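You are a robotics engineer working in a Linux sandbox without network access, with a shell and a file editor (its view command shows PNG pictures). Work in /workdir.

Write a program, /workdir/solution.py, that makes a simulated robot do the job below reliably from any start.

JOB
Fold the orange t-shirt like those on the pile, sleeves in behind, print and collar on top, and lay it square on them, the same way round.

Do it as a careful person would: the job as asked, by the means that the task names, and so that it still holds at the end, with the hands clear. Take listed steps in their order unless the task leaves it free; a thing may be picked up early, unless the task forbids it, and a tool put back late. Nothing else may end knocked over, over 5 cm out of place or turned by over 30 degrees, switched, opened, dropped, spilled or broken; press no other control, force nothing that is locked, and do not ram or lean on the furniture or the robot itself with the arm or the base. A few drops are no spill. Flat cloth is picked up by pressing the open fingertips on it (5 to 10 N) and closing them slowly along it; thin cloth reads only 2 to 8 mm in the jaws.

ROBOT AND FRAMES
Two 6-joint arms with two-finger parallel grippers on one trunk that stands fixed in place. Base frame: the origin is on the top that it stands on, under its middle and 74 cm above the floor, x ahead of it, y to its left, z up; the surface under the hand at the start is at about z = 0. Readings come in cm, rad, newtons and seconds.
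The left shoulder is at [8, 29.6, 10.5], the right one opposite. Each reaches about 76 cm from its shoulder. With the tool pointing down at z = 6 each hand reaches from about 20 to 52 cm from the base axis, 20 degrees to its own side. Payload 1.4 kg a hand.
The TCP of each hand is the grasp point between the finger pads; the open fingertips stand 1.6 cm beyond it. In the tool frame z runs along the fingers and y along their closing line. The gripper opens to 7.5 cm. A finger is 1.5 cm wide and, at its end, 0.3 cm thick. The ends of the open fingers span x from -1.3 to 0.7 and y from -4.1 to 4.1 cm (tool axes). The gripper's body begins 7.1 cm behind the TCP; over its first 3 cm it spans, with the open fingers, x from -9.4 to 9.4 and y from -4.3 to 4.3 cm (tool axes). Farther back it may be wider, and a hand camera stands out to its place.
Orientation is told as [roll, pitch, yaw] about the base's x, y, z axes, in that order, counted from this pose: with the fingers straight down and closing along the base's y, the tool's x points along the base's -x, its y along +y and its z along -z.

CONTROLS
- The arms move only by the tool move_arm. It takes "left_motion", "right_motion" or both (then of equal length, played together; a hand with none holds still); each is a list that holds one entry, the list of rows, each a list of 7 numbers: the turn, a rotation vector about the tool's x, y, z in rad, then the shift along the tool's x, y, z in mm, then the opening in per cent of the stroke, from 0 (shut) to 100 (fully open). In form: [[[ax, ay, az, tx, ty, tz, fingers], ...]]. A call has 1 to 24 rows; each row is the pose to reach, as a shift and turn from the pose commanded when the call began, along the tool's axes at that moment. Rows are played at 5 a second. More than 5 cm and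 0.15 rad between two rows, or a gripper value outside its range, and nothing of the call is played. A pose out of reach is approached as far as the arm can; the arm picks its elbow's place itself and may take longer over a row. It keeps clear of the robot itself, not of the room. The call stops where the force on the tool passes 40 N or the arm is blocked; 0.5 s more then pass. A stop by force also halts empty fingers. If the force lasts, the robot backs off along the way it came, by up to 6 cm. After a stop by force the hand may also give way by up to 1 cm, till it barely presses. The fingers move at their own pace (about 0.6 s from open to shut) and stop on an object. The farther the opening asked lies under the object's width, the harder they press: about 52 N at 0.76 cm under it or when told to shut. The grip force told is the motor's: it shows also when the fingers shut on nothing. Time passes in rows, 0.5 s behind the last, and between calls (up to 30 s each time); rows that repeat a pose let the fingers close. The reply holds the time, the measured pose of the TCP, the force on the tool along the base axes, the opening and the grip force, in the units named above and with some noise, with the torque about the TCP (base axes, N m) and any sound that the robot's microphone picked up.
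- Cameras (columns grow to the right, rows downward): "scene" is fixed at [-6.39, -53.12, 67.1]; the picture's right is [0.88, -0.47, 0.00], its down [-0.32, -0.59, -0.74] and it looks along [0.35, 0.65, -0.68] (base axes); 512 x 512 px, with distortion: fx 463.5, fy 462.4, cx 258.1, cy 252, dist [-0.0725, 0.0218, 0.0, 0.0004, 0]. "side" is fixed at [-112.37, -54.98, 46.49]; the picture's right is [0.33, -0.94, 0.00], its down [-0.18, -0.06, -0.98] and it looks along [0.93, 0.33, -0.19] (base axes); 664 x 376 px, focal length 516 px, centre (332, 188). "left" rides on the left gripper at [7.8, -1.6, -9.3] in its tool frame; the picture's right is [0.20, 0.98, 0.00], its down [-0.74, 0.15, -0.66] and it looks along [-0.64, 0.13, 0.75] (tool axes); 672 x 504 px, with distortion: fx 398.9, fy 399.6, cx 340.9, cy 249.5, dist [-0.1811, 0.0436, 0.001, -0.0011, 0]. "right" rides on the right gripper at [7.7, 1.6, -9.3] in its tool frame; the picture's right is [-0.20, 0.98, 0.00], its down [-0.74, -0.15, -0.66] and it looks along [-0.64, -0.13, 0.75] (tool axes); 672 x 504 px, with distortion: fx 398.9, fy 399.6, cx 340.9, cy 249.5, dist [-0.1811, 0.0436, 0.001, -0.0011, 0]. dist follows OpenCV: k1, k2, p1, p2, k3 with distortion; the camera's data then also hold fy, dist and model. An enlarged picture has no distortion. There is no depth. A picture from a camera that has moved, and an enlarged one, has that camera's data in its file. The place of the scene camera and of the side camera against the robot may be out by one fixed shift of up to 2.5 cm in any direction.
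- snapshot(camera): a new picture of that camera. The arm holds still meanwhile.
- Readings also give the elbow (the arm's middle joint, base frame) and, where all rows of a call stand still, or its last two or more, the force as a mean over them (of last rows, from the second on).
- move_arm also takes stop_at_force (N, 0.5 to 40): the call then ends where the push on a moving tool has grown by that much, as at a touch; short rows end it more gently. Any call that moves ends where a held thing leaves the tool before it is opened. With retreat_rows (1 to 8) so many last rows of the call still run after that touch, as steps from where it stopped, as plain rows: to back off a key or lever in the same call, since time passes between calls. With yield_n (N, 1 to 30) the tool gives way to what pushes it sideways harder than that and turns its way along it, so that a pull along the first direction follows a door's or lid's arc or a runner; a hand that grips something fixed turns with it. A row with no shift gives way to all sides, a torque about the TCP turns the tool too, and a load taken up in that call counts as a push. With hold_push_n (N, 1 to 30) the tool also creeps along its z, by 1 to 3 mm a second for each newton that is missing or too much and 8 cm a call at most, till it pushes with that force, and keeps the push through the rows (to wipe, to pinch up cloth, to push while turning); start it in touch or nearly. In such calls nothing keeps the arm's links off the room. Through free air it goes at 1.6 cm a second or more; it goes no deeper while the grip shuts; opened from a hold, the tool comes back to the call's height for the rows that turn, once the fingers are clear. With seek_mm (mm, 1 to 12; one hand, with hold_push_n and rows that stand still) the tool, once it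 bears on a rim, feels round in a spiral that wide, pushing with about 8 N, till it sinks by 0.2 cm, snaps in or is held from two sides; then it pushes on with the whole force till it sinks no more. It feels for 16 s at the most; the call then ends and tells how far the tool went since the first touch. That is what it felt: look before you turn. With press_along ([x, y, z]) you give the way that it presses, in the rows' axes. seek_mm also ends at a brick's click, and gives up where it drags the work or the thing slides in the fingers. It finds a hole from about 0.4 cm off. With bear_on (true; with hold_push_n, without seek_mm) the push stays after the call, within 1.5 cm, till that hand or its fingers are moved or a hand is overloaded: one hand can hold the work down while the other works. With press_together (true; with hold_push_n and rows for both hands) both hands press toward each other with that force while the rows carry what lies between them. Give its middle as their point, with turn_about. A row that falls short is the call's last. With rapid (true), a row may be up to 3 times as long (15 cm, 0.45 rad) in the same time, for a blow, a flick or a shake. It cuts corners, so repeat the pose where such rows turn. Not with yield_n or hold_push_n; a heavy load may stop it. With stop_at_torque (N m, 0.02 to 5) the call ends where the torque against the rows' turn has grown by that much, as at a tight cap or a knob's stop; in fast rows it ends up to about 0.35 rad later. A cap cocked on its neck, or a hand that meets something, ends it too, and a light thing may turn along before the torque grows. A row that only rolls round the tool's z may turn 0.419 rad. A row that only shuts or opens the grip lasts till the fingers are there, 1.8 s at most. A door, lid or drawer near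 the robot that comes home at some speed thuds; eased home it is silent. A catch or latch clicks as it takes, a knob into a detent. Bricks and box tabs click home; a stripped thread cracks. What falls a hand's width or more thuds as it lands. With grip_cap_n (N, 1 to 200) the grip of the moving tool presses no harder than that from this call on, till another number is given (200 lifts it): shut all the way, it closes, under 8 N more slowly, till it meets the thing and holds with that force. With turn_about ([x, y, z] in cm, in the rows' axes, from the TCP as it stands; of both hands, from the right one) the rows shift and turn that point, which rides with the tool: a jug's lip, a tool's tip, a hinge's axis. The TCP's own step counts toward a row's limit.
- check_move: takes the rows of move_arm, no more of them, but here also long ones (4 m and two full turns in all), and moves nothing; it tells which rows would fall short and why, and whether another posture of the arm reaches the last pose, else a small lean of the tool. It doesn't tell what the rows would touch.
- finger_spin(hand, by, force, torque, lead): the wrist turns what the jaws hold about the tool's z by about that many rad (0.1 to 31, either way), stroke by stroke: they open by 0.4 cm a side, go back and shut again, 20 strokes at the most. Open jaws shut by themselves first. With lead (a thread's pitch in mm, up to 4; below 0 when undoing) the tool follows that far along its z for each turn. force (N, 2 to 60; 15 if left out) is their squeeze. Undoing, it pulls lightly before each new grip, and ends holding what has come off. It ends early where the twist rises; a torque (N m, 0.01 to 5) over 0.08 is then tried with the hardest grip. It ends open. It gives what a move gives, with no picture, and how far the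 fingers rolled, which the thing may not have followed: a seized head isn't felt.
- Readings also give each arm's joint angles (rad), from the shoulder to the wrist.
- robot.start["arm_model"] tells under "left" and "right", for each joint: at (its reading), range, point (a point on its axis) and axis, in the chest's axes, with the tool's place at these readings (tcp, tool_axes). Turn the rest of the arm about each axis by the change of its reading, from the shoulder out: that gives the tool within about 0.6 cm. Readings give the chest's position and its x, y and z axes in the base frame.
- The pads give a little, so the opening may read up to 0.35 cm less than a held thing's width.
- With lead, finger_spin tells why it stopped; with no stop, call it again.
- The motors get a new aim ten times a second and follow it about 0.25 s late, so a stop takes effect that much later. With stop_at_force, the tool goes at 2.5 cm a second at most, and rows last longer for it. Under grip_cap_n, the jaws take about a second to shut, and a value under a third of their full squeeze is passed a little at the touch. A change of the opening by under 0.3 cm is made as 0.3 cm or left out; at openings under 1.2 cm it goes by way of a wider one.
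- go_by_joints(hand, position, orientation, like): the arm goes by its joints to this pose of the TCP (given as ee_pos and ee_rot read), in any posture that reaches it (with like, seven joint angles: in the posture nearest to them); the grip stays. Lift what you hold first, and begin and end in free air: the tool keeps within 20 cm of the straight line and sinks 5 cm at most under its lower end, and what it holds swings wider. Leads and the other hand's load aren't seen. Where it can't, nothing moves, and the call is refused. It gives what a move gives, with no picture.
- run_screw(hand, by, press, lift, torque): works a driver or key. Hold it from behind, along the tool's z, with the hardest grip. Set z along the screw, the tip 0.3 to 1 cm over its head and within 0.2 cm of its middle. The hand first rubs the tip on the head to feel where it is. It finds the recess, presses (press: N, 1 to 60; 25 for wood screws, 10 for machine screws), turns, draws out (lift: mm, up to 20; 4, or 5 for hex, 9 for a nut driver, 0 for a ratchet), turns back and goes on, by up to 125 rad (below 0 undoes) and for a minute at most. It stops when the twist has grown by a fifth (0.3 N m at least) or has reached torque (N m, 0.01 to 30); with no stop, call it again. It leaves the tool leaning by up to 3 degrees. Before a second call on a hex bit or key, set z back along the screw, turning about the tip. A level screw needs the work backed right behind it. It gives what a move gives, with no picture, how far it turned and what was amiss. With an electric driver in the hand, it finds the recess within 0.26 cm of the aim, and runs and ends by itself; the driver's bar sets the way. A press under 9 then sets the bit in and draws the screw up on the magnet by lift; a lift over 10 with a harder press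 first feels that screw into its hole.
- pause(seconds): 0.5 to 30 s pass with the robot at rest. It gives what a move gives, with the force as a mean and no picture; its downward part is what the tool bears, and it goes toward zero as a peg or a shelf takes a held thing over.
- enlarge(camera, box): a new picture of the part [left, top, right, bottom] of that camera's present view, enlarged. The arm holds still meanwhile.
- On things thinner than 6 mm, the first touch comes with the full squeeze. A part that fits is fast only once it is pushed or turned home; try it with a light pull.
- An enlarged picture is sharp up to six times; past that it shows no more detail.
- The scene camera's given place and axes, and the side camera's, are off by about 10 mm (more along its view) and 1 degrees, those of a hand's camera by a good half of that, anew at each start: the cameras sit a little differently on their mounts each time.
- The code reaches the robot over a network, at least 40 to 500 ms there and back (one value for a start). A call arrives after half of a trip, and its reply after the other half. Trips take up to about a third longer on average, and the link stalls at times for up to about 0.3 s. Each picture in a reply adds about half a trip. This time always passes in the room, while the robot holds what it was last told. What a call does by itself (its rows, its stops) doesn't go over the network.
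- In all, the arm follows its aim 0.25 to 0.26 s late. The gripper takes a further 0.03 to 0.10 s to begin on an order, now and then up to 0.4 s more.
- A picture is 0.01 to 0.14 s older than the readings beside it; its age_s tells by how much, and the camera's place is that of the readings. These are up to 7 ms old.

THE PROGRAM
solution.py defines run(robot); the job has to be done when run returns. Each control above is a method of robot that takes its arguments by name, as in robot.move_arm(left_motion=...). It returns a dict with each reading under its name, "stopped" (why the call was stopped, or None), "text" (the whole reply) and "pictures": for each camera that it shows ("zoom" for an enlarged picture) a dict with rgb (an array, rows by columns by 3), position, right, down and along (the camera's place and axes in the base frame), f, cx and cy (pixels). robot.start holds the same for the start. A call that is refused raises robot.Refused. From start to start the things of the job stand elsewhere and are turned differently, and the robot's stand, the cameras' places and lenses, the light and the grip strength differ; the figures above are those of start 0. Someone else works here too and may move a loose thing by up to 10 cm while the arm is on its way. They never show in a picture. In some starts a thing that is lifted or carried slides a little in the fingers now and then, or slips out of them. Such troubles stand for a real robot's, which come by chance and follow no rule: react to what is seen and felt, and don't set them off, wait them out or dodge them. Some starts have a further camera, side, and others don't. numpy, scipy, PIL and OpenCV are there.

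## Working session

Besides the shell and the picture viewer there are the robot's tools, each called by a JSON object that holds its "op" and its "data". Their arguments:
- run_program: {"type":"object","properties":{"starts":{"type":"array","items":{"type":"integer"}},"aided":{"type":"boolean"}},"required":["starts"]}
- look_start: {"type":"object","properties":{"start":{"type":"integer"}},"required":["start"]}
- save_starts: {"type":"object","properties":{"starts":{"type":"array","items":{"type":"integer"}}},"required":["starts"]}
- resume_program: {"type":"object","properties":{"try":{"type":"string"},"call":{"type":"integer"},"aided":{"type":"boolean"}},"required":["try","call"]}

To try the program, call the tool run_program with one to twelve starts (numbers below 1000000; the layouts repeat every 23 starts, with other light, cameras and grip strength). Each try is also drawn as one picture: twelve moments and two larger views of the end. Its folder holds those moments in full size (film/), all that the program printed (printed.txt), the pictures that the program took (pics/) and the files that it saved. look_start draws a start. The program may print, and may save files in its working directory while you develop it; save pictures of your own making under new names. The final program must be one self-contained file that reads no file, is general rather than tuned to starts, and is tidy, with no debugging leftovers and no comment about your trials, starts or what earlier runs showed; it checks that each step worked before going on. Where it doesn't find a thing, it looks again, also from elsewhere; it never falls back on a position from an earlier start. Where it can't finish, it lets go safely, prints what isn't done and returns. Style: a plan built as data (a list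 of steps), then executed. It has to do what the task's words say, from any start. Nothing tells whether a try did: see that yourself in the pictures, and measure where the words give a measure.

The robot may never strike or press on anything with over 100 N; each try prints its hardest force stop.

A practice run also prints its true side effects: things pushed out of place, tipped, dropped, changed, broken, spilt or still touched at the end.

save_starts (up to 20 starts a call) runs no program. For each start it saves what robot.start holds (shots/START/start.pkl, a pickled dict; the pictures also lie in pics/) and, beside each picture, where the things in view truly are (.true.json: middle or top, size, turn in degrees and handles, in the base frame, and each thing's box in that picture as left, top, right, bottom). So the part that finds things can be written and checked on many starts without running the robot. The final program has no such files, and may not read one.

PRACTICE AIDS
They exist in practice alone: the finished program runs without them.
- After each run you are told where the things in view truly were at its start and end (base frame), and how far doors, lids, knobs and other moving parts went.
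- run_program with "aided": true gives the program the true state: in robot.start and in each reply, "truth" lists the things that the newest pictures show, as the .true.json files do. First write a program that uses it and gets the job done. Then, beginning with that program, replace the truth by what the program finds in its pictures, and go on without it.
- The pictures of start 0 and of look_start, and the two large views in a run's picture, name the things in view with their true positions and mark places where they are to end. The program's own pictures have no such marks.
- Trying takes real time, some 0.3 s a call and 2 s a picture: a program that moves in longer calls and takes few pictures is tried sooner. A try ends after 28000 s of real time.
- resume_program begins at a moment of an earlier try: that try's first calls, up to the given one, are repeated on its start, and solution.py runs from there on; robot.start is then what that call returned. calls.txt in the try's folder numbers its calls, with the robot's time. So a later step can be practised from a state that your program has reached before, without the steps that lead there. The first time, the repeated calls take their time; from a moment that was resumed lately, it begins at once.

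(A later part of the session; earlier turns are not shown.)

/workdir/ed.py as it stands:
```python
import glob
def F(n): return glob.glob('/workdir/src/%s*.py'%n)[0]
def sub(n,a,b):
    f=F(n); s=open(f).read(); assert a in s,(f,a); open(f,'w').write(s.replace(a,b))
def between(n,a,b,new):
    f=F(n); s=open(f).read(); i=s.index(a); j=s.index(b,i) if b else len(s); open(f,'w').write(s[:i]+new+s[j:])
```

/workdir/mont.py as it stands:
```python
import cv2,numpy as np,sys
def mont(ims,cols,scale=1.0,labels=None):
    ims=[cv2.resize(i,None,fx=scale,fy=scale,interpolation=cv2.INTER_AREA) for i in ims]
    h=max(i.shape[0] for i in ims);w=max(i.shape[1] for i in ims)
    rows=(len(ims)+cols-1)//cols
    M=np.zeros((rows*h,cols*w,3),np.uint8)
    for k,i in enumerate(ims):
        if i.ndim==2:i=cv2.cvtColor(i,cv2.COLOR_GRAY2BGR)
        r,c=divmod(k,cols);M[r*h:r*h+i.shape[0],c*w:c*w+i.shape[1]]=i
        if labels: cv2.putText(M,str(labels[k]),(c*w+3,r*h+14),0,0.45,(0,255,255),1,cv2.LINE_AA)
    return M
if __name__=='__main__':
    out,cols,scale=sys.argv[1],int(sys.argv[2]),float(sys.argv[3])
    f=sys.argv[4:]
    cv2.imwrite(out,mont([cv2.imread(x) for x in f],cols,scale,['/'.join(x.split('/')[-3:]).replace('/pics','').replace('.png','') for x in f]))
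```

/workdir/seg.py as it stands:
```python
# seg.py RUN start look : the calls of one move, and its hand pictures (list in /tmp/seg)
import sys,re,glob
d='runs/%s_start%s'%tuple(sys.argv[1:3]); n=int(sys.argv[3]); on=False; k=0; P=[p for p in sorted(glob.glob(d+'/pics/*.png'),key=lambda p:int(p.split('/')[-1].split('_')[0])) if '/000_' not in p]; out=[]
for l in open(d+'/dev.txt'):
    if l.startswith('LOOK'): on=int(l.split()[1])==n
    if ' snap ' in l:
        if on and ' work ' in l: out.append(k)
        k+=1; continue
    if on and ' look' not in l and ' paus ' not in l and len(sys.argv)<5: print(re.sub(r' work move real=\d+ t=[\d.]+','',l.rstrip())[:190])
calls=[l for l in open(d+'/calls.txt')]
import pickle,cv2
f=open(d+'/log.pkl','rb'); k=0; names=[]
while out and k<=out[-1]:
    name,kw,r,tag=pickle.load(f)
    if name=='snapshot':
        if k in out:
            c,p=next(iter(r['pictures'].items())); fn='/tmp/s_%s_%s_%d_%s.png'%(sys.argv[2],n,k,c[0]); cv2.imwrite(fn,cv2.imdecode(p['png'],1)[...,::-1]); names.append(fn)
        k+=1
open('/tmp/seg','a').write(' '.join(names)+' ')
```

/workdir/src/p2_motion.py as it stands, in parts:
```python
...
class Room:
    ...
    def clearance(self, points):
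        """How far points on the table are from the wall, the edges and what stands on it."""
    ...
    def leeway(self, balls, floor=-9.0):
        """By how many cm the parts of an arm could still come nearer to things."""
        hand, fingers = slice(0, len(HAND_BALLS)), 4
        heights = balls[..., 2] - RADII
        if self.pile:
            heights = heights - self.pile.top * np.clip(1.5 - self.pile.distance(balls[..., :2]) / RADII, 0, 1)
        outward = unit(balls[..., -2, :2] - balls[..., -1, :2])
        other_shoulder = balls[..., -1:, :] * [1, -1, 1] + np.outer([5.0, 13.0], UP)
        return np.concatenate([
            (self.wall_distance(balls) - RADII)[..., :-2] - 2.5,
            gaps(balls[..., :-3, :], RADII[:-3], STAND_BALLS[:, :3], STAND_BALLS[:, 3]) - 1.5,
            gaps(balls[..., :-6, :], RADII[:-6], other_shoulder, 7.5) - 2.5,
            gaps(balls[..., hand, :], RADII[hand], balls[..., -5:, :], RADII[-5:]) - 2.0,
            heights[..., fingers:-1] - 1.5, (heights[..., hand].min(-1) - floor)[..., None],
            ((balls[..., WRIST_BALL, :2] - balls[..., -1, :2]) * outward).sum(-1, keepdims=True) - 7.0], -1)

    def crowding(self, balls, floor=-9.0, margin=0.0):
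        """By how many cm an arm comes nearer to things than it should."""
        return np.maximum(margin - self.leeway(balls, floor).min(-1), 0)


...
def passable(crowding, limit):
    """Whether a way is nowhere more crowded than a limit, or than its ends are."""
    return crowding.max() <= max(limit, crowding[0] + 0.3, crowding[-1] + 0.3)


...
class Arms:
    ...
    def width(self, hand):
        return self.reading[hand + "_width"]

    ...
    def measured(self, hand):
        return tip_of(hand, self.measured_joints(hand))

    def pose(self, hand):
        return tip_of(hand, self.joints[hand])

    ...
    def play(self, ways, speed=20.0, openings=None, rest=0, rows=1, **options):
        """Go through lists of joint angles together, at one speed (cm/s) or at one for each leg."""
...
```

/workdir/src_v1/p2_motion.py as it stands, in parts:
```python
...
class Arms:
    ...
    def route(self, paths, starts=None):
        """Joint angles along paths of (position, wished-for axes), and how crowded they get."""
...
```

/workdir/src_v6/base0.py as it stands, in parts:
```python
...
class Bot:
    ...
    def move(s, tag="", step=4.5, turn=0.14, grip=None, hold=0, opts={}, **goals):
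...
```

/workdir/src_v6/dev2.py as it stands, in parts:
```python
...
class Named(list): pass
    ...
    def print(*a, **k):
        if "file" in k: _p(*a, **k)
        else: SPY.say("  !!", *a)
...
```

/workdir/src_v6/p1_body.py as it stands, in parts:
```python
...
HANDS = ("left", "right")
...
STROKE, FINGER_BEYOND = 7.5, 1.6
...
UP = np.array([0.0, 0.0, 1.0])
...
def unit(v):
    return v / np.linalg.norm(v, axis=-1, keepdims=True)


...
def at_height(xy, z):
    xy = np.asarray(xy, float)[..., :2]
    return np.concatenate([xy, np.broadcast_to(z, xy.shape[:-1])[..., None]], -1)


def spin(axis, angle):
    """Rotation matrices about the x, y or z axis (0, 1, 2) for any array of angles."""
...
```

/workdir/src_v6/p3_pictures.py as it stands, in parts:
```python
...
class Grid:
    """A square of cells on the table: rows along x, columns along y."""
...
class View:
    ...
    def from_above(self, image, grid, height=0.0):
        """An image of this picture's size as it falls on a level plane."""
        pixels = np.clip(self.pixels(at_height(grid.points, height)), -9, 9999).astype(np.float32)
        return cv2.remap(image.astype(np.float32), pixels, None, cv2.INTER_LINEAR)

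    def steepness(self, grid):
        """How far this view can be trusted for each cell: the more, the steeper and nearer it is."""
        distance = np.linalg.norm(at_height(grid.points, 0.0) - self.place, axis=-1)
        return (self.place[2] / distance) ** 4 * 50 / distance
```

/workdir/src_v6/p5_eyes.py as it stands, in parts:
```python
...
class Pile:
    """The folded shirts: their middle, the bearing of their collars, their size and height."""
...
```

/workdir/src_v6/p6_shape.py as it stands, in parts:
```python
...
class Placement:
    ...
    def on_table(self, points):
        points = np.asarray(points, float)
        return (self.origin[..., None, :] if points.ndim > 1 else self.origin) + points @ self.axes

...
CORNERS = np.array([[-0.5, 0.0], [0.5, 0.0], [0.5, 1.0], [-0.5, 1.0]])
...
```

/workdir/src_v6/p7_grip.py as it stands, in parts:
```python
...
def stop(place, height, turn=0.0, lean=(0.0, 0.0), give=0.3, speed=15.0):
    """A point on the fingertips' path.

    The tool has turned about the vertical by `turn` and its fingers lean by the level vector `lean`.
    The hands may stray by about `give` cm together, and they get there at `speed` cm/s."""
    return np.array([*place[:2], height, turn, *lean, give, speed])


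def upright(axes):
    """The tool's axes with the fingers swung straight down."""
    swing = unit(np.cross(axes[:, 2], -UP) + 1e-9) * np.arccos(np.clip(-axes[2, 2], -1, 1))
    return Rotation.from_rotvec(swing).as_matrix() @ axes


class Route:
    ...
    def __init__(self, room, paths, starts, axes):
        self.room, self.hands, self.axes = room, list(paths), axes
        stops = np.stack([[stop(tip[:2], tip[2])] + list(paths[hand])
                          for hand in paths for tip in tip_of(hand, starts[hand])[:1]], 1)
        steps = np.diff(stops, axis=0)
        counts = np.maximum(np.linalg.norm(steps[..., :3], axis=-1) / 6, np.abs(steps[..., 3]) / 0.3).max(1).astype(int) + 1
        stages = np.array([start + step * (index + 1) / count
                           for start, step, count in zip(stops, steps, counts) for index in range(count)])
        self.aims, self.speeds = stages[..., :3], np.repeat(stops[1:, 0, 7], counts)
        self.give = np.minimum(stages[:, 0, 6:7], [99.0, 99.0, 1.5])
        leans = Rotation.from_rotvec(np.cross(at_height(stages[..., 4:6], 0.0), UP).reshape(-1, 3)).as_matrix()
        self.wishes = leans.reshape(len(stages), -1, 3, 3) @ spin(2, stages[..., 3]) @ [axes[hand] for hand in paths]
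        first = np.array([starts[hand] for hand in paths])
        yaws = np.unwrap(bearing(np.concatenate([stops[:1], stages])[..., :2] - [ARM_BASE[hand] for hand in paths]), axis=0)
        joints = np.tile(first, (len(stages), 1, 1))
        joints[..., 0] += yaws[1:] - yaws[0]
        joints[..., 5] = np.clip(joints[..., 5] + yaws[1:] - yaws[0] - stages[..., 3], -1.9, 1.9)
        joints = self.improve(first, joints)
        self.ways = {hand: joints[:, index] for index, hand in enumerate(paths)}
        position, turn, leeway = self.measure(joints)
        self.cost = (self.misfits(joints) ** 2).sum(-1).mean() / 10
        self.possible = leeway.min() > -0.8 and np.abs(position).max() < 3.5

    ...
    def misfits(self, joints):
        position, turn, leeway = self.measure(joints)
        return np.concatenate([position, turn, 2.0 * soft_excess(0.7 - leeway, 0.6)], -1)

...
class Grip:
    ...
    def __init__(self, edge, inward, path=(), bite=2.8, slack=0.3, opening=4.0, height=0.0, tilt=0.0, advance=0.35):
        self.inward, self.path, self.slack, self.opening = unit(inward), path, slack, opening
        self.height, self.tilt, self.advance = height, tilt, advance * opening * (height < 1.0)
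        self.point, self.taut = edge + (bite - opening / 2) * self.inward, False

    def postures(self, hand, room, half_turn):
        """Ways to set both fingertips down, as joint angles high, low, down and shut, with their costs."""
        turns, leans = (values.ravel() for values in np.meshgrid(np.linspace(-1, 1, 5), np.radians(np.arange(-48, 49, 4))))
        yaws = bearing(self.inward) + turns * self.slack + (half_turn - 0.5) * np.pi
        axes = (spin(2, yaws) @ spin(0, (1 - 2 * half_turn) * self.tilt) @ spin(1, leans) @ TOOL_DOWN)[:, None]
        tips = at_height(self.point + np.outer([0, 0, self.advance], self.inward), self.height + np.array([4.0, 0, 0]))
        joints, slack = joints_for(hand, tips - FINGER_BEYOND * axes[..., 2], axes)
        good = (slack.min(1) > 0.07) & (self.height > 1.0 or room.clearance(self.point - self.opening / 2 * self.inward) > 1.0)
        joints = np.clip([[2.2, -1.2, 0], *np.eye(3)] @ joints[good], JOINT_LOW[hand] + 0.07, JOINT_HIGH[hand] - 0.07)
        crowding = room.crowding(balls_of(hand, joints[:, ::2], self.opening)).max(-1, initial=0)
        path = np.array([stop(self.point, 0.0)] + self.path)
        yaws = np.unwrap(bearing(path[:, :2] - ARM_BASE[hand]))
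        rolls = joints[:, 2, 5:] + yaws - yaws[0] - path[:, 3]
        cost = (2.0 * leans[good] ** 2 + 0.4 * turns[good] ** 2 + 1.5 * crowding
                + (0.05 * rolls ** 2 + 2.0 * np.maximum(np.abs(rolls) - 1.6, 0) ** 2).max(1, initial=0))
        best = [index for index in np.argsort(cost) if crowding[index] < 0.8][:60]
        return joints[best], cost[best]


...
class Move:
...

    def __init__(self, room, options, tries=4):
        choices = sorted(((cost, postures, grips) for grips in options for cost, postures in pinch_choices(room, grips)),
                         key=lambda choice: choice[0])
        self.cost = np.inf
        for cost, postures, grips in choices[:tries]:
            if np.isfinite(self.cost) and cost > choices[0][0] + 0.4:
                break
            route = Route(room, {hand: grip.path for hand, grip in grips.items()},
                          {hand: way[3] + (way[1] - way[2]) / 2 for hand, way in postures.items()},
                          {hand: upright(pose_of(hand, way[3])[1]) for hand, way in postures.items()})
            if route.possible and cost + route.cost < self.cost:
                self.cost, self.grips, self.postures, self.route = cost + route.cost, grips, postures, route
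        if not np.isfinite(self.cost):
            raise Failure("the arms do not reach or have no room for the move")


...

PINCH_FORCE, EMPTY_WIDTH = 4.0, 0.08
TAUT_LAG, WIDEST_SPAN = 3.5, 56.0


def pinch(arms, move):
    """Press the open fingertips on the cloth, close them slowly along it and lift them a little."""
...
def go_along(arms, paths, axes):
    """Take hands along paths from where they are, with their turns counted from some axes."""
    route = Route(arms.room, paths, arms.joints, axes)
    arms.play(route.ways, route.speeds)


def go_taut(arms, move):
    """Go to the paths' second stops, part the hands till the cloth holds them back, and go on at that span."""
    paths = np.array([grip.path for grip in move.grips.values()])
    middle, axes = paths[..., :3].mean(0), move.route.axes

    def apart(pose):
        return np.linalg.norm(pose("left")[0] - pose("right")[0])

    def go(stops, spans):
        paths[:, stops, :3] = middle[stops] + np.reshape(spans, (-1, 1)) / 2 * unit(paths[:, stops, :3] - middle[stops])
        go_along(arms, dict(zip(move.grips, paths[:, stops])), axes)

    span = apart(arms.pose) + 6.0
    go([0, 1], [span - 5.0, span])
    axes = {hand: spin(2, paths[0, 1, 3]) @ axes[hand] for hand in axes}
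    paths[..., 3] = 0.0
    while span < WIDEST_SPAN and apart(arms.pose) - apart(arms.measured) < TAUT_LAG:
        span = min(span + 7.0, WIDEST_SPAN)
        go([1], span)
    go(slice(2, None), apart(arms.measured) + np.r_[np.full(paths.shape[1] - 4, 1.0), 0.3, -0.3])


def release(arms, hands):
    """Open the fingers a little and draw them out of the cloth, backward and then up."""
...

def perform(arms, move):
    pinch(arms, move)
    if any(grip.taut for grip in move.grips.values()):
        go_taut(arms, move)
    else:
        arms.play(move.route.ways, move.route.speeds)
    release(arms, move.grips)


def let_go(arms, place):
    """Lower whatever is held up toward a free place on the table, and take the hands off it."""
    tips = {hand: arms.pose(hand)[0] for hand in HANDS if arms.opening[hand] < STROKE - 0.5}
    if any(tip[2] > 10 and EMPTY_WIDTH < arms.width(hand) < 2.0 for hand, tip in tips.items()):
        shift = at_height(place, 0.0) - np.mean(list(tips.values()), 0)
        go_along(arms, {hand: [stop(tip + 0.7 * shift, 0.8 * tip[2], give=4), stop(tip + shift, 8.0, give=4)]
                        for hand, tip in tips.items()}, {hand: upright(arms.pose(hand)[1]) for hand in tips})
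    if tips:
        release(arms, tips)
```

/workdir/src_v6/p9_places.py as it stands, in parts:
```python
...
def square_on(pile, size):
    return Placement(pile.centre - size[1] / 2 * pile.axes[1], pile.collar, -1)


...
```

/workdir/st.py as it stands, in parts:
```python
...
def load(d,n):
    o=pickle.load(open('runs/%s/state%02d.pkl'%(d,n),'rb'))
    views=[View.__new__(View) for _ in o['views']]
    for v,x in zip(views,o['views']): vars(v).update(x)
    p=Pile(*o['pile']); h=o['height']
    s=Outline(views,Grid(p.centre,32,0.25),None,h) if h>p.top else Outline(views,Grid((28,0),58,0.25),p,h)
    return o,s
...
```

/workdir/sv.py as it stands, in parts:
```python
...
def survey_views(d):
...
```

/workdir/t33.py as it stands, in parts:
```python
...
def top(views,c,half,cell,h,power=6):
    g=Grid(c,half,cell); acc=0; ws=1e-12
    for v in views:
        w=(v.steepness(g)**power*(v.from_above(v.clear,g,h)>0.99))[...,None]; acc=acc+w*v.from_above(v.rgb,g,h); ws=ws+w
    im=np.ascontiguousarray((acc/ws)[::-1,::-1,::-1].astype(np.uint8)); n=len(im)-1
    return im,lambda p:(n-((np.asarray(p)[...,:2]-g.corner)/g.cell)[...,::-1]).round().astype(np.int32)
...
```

```bash
cd /workdir && export OMP_NUM_THREADS=1 && cat sv.py t33.py; python3 - <<'EOF'
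import json
for k in (0,10,13,1):
    print(json.load(open(f'/workdir/shots/{k}/pics/000_scene.true.json'))['things'])
EOF
```

```text
# rebuild the survey's views of a run from its log
from st import *
from t33 import top
def survey_views(d):
    f=open('runs/%s/log.pkl'%d,'rb'); o=pickle.load(open('runs/%s/state00.pkl'%d,'rb'))
    def un(r):
        for p in r['pictures'].values():
            if 'png' in p: p['rgb']=cv2.imdecode(p['png'],1)
        return r
    class R: pass
    rb=R(); rb.start=un(pickle.load(f)[2]); arms=Arms(rb,room_for(o)); eyes=Eyes(rb,arms); arms.misread=o['arms']['misread']; eyes.mount_error=o['mount']; V=[]
    while True:
        name,k,r,tag=pickle.load(f)
        if tag!='survey': break
        if name=='pause': arms.reading=r
        if name=='snapshot': rb.snapshot=lambda camera:un(r); V.append(eyes.view_from(k['camera']))
    return o,V[1:]
if __name__=='__main__':
    I=[]
    for d in sorted(glob.glob('runs/03[4567]_start*')):
        k=int(d.split('start')[1])
        if k%23 in(21,12) or d[5:8]=='036' and k%23 in (6,19,14):
            o,V=survey_views(d[5:]); p=Pile(*o['pile']); q=max(o['piles'],key=lambda q:q['centre'][2]); im,px=top(V,p.centre,20,0.1,4.0)
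            Q=Pile(np.array(q['centre'][:2]),np.radians(q['yaw']+90),np.array([21.5,24.4]),4)
            for P,c in((p,(255,255,0)),(Q,(0,255,0))): cv2.polylines(im,[px(square_on(P,P.size).on_table(CORNERS*P.size))],True,c,1)
            cv2.putText(im,'%s L%d %d'%(d[5:],k%23,len(V)),(3,14),0,.5,(0,255,255)); I.append(im); print(d,k%23,np.degrees(wrap(p.collar-Q.collar)).round())
    import mont; cv2.imwrite('v/m.png',mont.mont(I,4))
from st import *
def top(views,c,half,cell,h,power=6):
    g=Grid(c,half,cell); acc=0; ws=1e-12
    for v in views:
        w=(v.steepness(g)**power*(v.from_above(v.clear,g,h)>0.99))[...,None]; acc=acc+w*v.from_above(v.rgb,g,h); ws=ws+w
    im=np.ascontiguousarray((acc/ws)[::-1,::-1,::-1].astype(np.uint8)); n=len(im)-1
    return im,lambda p:(n-((np.asarray(p)[...,:2]-g.corner)/g.cell)[...,::-1]).round().astype(np.int32)
if __name__=='__main__':
  for d in sorted(glob.glob('runs/03[67]_start*')):
    o=pickle.load(open(d+'/state00.pkl','rb')); p=Pile(*o['pile']); q=o['piles'][-1]; ax=heading(np.radians(q['yaw']+np.array([0,90])))
    print('L%d'%(int(d.split('start')[1])%23),(p.centre-q['centre'][:2])@ax.T,'%.0f'%np.degrees(wrap(p.collar-np.radians(q['yaw']+90))),p.size,'%.1f'%p.top,end=' | ')
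  print(o['piles'])
  for k,n in((69,9),(70,8),(73,15),(79,5),(82,8),(278,7),(75,4),(78,11),(78,13),(78,16),(85,16),(91,13),(73,13),(72,6)):
    job=job_for('037_start%d'%k,n); s=job.shirt
    sc,side=fit_pattern(s,FREE_WEIGHTS)[0]; sc2,side=fit_pattern(s,SLEEVELESS_WEIGHTS)[0]; sh=Placement(side.origin,side.collar,-side.sense); out,up=sh.on_shirt(s.rim).T
    W=lambda out,up,sg:np.array([(sg*out[np.abs(up-u)<1]).max() for u in(3,12,22,32,40)])
    print(k,n,'%.2f %.2f'%(sc,sc2),job.side_on_top,'w%.1f'%job.width,side.on_shirt(np.array(side_ends(s,side))).ravel(),'fold',W(out,up,1),end=' ')
    if k not in(75,78,85,91,72) and n!=13:
        s=load('037_start%d'%k,n+1)[1]; out,up=sh.on_shirt(s.rim).T; print('->',W(out,up,1),W(out,up,-1),end='')
    print()
[{'name': 'orange t-shirt', 'centre': [16.4, -9.9, 2.6], 'corners': [[23.4, -23.7, 1.6], [23.1, -3.2, 2.2], [13.4, 4.2, 0.2], [3.8, -12.7, 0.8]], 'top_z': 8.0, 'own_corners': [[12.0, -12.3, 0.2], [17.9, -10.2, 2.7], [4.0, -11.7, 0.2], [21.2, -17.2, 0.1]], 'lies_open': 0.2, 'neck': [13.4, 2.3, 0.3], 'box': [175, 280, 321, 375]}, {'name': 'folded orange t-shirt', 'centre': [40.2, -42.7, 3.1], 'size': [21.5, 24.4, 2.1], 'yaw': -52.0, 'tilt': 0, 'foot_top_z': [2.1, 4.1], 'box': [411, 337, 524, 501]}, {'name': 'folded orange t-shirt', 'centre': [40.2, -43.0, 1.0], 'size': [21.5, 24.4, 2.1], 'yaw': -54.0, 'tilt': 0, 'foot_top_z': [-0.2, 2.2], 'box': [400, 353, 524, 514]}]
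[{'name': 'orange t-shirt', 'centre': [21.9, 6.8, 2.6], 'corners': [[30.7, 3.4, 2.2], [33.5, 15.3, 0.2], [14.2, 17.1, 0.8], [12.1, -5.2, 1.6]], 'top_z': 8.0, 'own_corners': [[17.9, 9.8, 0.2], [22.2, 5.3, 2.7], [15.2, 17.4, 0.2], [17.2, -0.6, 0.1]], 'lies_open': 0.2, 'neck': [31.8, 14.5, 0.3], 'box': [225, 177, 366, 279]}, {'name': 'folded orange t-shirt', 'centre': [29.3, -27.9, 3.1], 'size': [21.5, 24.4, 2.1], 'yaw': -109.0, 'tilt': 0, 'foot_top_z': [2.1, 4.1], 'box': [197, 367, 402, 516]}, {'name': 'folded orange t-shirt', 'centre': [29.1, -27.5, 1.0], 'size': [21.5, 24.4, 2.1], 'yaw': -111.0, 'tilt': 0, 'foot_top_z': [-0.2, 2.2], 'box': [197, 399, 225, 445]}]
[{'name': 'orange t-shirt', 'centre': [23.3, 4.4, 2.6], 'corners': [[26.2, -3.8, 4.3], [34.8, 13.0, 0.2], [15.4, 14.6, 0.8], [13.6, -7.7, 1.6]], 'top_z': 8.0, 'own_corners': [[19.3, 7.4, 0.2], [23.6, 2.9, 2.7], [16.4, 15.0, 0.2], [18.6, -3.1, 0.1]], 'lies_open': 0.2, 'neck': [33.1, 12.2, 0.3], 'box': [223, 277, 305, 351]}, {'name': 'folded orange t-shirt', 'centre': [28.7, -25.3, 3.1], 'size': [21.5, 24.4, 2.1], 'yaw': -63.0, 'tilt': 0, 'foot_top_z': [2.1, 4.1], 'box': [247, 206, 330, 257]}, {'name': 'folded orange t-shirt', 'centre': [28.3, -25.1, 1.0], 'size': [21.5, 24.4, 2.1], 'yaw': -66.0, 'tilt': 0, 'foot_top_z': [-0.2, 2.2], 'box': [248, 219, 332, 265]}]
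[{'name': 'orange t-shirt', 'centre': [23.8, 13.0, 2.6], 'corners': [[27.4, 4.3, 2.2], [38.0, 10.4, 0.2], [26.1, 25.8, 0.8], [8.4, 12.0, 1.6]], 'top_z': 8.0, 'own_corners': [[23.3, 18.0, 0.2], [23.0, 11.8, 2.7], [27.0, 25.2, 0.2], [15.2, 11.4, 0.1]], 'lies_open': 0.2, 'neck': [36.3, 11.1, 0.3], 'box': [149, 287, 300, 399]}]
```

```bash
cd /workdir && export OMP_NUM_THREADS=1 && cat > u5.py <<'EOF'
from sv import *
import mont
I=[]
for d in ('037_start79','037_start82','037_start69'):
    o,V=survey_views(d); q=max(o['piles'],key=lambda q:q['centre'][2]); c=np.array(q['centre'][:2]); g=Grid(c,12,1.)
    V=sorted(V,key=lambda v:-(v.from_above(v.clear,g,4)*v.steepness(g)**.5).mean())[:2]
    for v in V:
        im,px=top([v],c,20,0.08,4.0)
        Q=Pile(c,np.radians(q['yaw']+90),np.array([21.5,24.4]),4)
        cv2.polylines(im,[px(square_on(Q,Q.size).on_table(CORNERS*Q.size))],True,(0,255,0),1); cv2.circle(im,tuple(map(int,px(v.place[:2]))),4,(255,0,0),-1); I.append(im)
cv2.imwrite('v/m.png',mont.mont(I[::2]+I[1::2],3))
EOF
rm -f v/m.png; python3 u5.py
```

```text
(no output)
```

View /workdir/v/m.png

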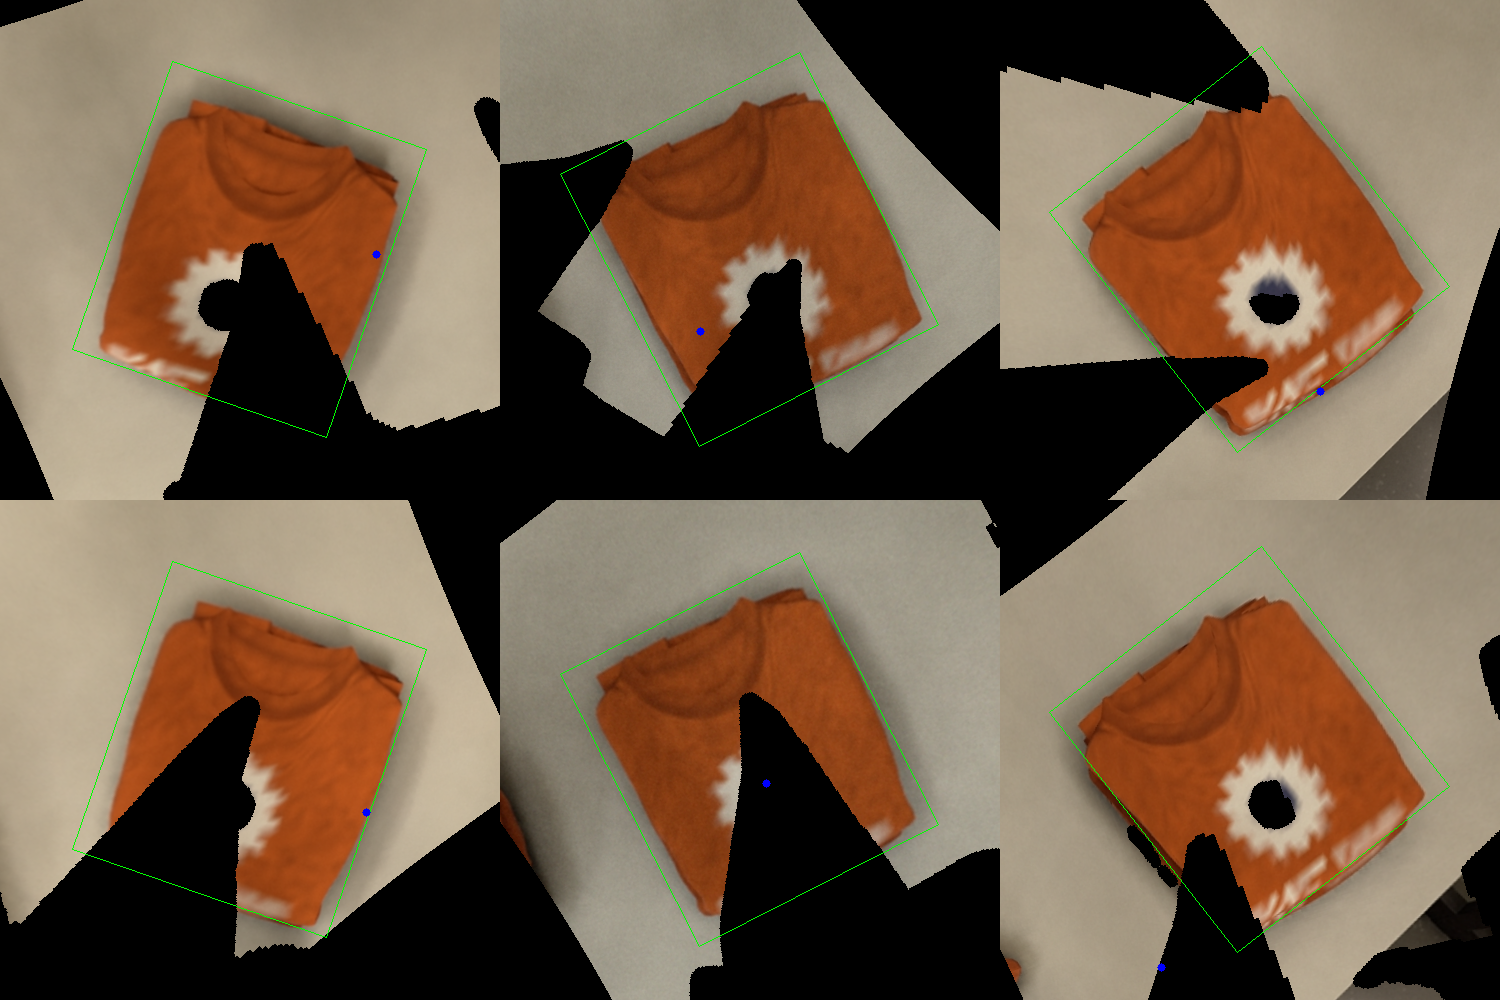

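```bash
cd /workdir && export OMP_NUM_THREADS=1 && cat > u6.py <<'EOF'
from st import *
import sys
for d in sorted(glob.glob('runs/%s_start*'%sys.argv[1])):
    f=open(d+'/log.pkl','rb'); P=None; C=None; ev=[]; n=0; touched=False
    while True:
        try: name,kw,r,tag=pickle.load(f)
        except Exception: break
        n+=1; T=r.get('truth') or []
        ps=[t for t in T if 'yaw' in t and t['centre'][2]>2]; cs=[t for t in T if 'neck' in t]
        if ps:
            p=np.array(ps[0]['centre'][:2])
            if P is not None and np.linalg.norm(p-P)>0.9: ev.append('pile@%d:%s %s'%(n,tag,p-P)); P=p
            if P is None: P=p
        touched|=tag=='work'
        if cs:
            c=np.array(cs[0]['centre'][:2])
            if C is not None and not touched and np.linalg.norm(c-C)>1.5: ev.append('shirt@%d:%s %s'%(n,tag,c-C))
            C=c; touched=False
    if ev: print(d[5:],*ev)
EOF
python3 u6.py '03[4567]'
```

```text
037_start91 pile@231:work [ 0.8 -1.9]
```

```bash
cd /workdir && export OMP_NUM_THREADS=1 && cat > /tmp/e2.py <<'EOF'
import sys; sys.path.insert(0,'/workdir')
from ed import *
sub('p2','''    return crowding.max() <= max(limit, crowding[0] + 0.3, crowding[-1] + 0.3)''','''    return crowding.max() <= max(limit, crowding[0] + 0.3, min(crowding[-1], limit + 0.8) + 0.3)''')
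sub('p2','STAND_BALLS[:, 3]) - 1.5,','STAND_BALLS[:, 3]) - 2.0,')

sub('p7','''        self.cost = (self.misfits(joints) ** 2).sum(-1).mean() / 10
''','''        self.cost = (self.misfits(joints) ** 2).sum(-1).mean() / 10 + (turn[-1] ** 2).sum() / 70 / self.give[-1, 0] ** 2
''')
sub('p7','''        self.point, self.taut = edge + (bite - opening / 2) * self.inward, False
''','''        self.point, self.widest = edge + (bite - opening / 2) * self.inward, None
''')
sub('p7','''        good = (slack.min(1) > 0.07) & (self.height > 1.0 or room.clearance(self.point - self.opening / 2 * self.inward) > 1.0)
''','''        fingers = self.point + np.outer([-0.5, 0.5], self.opening * self.inward)
        good = (slack.min(1) > 0.07) & (self.height > 1.0 or room.clearance(fingers).min() > 1.5)
''')
sub('p7','''    def __init__(self, room, options, tries=4):''','''    def __init__(self, room, options, tries=5):''')
sub('p7','''            if np.isfinite(self.cost) and cost > choices[0][0] + 0.4:
''','''            if cost > (self.cost + choices[0][0]) / 2 - 0.15:
''')
between('p7','''    span = apart(arms.pose) + 6.0''','''    go(slice(2''','''    span = min(apart(arms.pose) + 5.0, widest)
    go([0, 1], [span - 4.0, span])
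    axes = {hand: spin(2, paths[0, 1, 3]) @ axes[hand] for hand in axes}
    paths[..., 3] = 0.0
    while span < widest and span - apart(arms.measured) < TAUT_LAG:
        span = min(apart(arms.measured) + TAUT_LAG + 2.0, widest)
        go([1], span)
''')
sub('p7','TAUT_LAG, WIDEST_SPAN = 3.5, 56.0\n','')
sub('p7','PINCH_FORCE, EMPTY_WIDTH = 4.0, 0.08','PINCH_FORCE, EMPTY_WIDTH, TAUT_LAG = 4.0, 0.08, 3.0')
sub('p7','def go_taut(arms, move):','def go_taut(arms, move, widest):')
between('p7','''def perform(''',None,'''def perform(arms, move):
    """Make a move, and tell where the hands let go."""
    pinch(arms, move)
    widest = next(iter(move.grips.values())).widest
    if widest:
        go_taut(arms, move, widest)
    else:
        arms.play(move.route.ways, move.route.speeds)
    places = np.array([arms.measured(hand)[0][:2] for hand in move.grips])
    release(arms, move.grips)
    return places


def let_go(arms, place):
    """Lower whatever is held up onto a free place of the table, and take the hands off it."""
    tips = {hand: arms.pose(hand)[0] for hand in HANDS if arms.opening[hand] < STROKE - 0.5}
    if any(tip[2] > 10 and EMPTY_WIDTH < arms.width(hand) < 2.0 for hand, tip in tips.items()):
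        middle, paths = np.mean(list(tips.values()), 0), {}
        for hand, tip in tips.items():
            goal = at_height(place, 0.0) + 13.0 * unit(tip - middle + 1e-6 * UP)
            paths[hand] = [stop(goal, tip[2], give=4), stop(goal, 8.0, give=4)]
        go_along(arms, paths, {hand: upright(arms.pose(hand)[1]) for hand in tips})
    if tips:
        release(arms, tips)
''')
EOF
python3 /tmp/e2.py; sed -n '/^def go_taut/,/^def release/p' src/p7_grip.py; python3 seg.py 037 79 4; python3 seg.py 037 74 2
```

```text
def go_taut(arms, move, widest):
    """Go to the paths' second stops, part the hands till the cloth holds them back, and go on at that span."""
    paths = np.array([grip.path for grip in move.grips.values()])
    middle, axes = paths[..., :3].mean(0), move.route.axes

    def apart(pose):
        return np.linalg.norm(pose("left")[0] - pose("right")[0])

    def go(stops, spans):
        paths[:, stops, :3] = middle[stops] + np.reshape(spans, (-1, 1)) / 2 * unit(paths[:, stops, :3] - middle[stops])
        go_along(arms, dict(zip(move.grips, paths[:, stops])), axes)

    span = min(apart(arms.pose) + 5.0, widest)
    go([0, 1], [span - 4.0, span])
    axes = {hand: spin(2, paths[0, 1, 3]) @ axes[hand] for hand in axes}
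    paths[..., 3] = 0.0
    while span < widest and span - apart(arms.measured) < TAUT_LAG:
        span = min(apart(arms.measured) + TAUT_LAG + 2.0, widest)
        go([1], span)
    go(slice(2, None), apart(arms.measured) + np.r_[np.full(paths.shape[1] - 4, 1.0), 0.3, -0.3])


def release(arms, hands):
LOOK 4 @145 t=200 real=618 cpu=31 area 1351 print 23 views 6
   sides 0.92 n1
  > lay_out/lay_by_side [14.1 16.3] -100 1 38.0 40.5 cost 0.7 after 0 L[35.1 33.5] R[29.7 -5. ]
#148 L10(34.4,33.6,9.4) e(0.1,0.3,0.5) F(-5.8,-2.8,-3.5) w4.0 R10(29.2,-4.7,9.0) e(0.0,0.8,0.2) F(0.2,-1.0,1.6) w4.0
#149 L2(34.8,33.8,4.6) e(-0.3,0.3,0.6) F(0.6,-1.0,2.2) w4.0 R2(29.7,-4.7,4.2) e(0.0,0.3,0.2) F(0.8,-0.4,3.4) w4.0
#150 L1(35.7,33.9,4.1) e(0.6,0.3,0.1) F(-0.6,0.8,3.3) w4.0 R1(29.9,-4.6,3.6) e(0.2,0.4,-0.4) F(2.4,2.8,2.9) w4.0
#151 L4(35.3,33.8,0.1) e(0.6,0.0,0.7) F(-0.8,0.4,8.7) w4.0 R4(29.6,-4.9,0.2) e(0.1,0.2,1.0) F(0.4,1.1,10.2) w4.0
#152 L7(35.2,33.8,0.0) e(0.9,-0.1,1.0) F(2.2,1.9,11.3) w0.41 R7(29.5,-4.7,0.1) e(0.2,0.3,1.3) F(2.2,3.4,12.1) w0.49
#153 L1(35.6,33.6,1.1) e(0.5,0.1,-0.9) F(-0.2,1.4,-3.9) w0.41 R1(29.9,-4.5,1.4) e(0.3,0.5,-0.6) F(-1.0,-0.6,-3.0) w0.43
   widths 0.41 0.43
#154 L10(44.4,33.0,44.7) e(-0.0,-1.5,0.4) F(-4.4,-0.6,-8.7) w0.38 R10(36.5,-8.5,44.5) e(0.1,1.2,0.1) F(1.8,3.7,0.0) w0.43
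#155 L1(46.1,34.7,44.4) e(0.8,-3.8,0.0) F(-5.6,-4.9,-8.1) w0.41 R1(36.5,-9.8,45.2) e(0.3,2.8,0.7) F(0.8,7.9,-3.4) w0.41
#156 L22(19.3,37.4,2.1) e(-0.3,-1.0,0.4) F(0.8,-2.0,2.3) w0.38 R22(11.4,-5.0,1.2) e(0.1,1.1,-0.5) F(0.3,-0.9,4.3) w0.41
   span 45.3
#157 L1(19.9,38.4,1.5) e(0.3,0.0,-0.1) F(0.0,-1.0,0.5) w2.48 R1(11.7,-5.3,1.5) e(0.3,0.8,-0.1) F(0.6,0.1,2.5) w2.51  right hand out of reach, approached as far as the arm can: row 1 (row 1: 
#158 work go_b real=744 t=224.8
#159 work go_b real=748 t=225.5
#160 L4(19.2,40.6,9.4) e(0.1,0.3,-0.3) F(1.4,-0.5,-2.3) w2.48 R4(10.6,-3.3,9.3) e(-0.1,0.3,-0.4) F(0.5,-1.5,-2.4) w2.51
LOOK 2 @102 t=156 real=433 cpu=21 area 626 print 17 views 4
  > lay_out/stretch [ 12.4 -11.6] 116 -1 36.0 50.18315377335432 cost 0.8 after 0 R[ 20.9 -40.6] L[12.5  4.1]
#105 L10(12.2,4.9,8.9) e(-0.0,0.0,-0.0) F(0.6,-0.3,3.2) w4.5 R10(20.4,-40.4,8.8) e(0.4,-0.2,-0.2) F(0.6,1.1,1.9) w4.46
#106 L2(12.3,4.7,4.0) e(-0.2,0.6,0.0) F(0.8,-0.4,3.0) w4.5 R2(20.9,-40.8,4.0) e(0.0,-0.2,-0.0) F(0.6,1.2,2.0) w4.46
#107 L1(12.6,3.7,3.9) e(0.1,-0.4,-0.1) F(-0.4,0.9,2.2) w4.5
#108 L3(12.5,3.8,0.4) e(-0.2,-0.5,0.9) F(0.4,-0.7,11.3) w4.49 R3(21.0,-40.8,0.3) e(-0.1,-0.3,0.7) F(0.4,0.6,12.3) w4.46
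#109 L7(12.5,2.2,0.4) e(-0.2,-0.7,1.3) F(-1.3,6.8,8.6) w0.63 R7(21.2,-39.4,0.2) e(-0.6,-0.4,0.9) F(-0.6,-3.8,12.4) w0.29
#110 L1(12.7,1.6,1.7) e(0.1,-0.8,-0.3) F(0.7,1.2,-4.5) w0.28 R1(21.8,-39.6,1.8) e(0.2,-0.4,-0.1) F(-0.6,-1.2,-3.0) w0.28
   widths 0.28 0.28
#111 L12(27.3,20.9,42.6) e(0.3,-1.0,0.1) F(-2.0,-2.3,-4.5) w0.28 R12(47.0,-21.6,41.7) e(-0.4,0.6,-0.9) F(-4.2,-1.0,-5.6) w0.28
#112 L1(28.1,23.0,43.1) e(0.6,-2.0,0.4) F(1.8,-4.6,-3.9) w0.28 R1(50.1,-23.9,42.5) e(-0.3,1.7,-0.2) F(-4.7,3.5,-5.6) w0.29
#113 L19(2.2,11.3,1.5) e(0.1,-0.8,-0.0) F(0.2,-1.1,2.7) w0.26 R19(24.6,-33.5,1.5) e(-0.4,0.6,-0.0) F(0.0,2.6,2.1) w0.28
   span 51.6
#114 L1(1.8,10.8,1.5) e(-0.2,-1.3,-0.1) F(-0.7,0.8,2.2) w2.46 R1(25.6,-33.8,1.4) e(0.7,0.3,-0.1) F(0.3,1.9,1.9) w2.48
#115 L4(1.7,10.2,10.1) e(-0.2,-1.1,-0.1) F(-1.5,1.2,-2.9) w2.46 R4(25.4,-35.4,9.9) e(1.0,-0.2,-0.1) F(1.2,1.1,-1.2) w2.48
```

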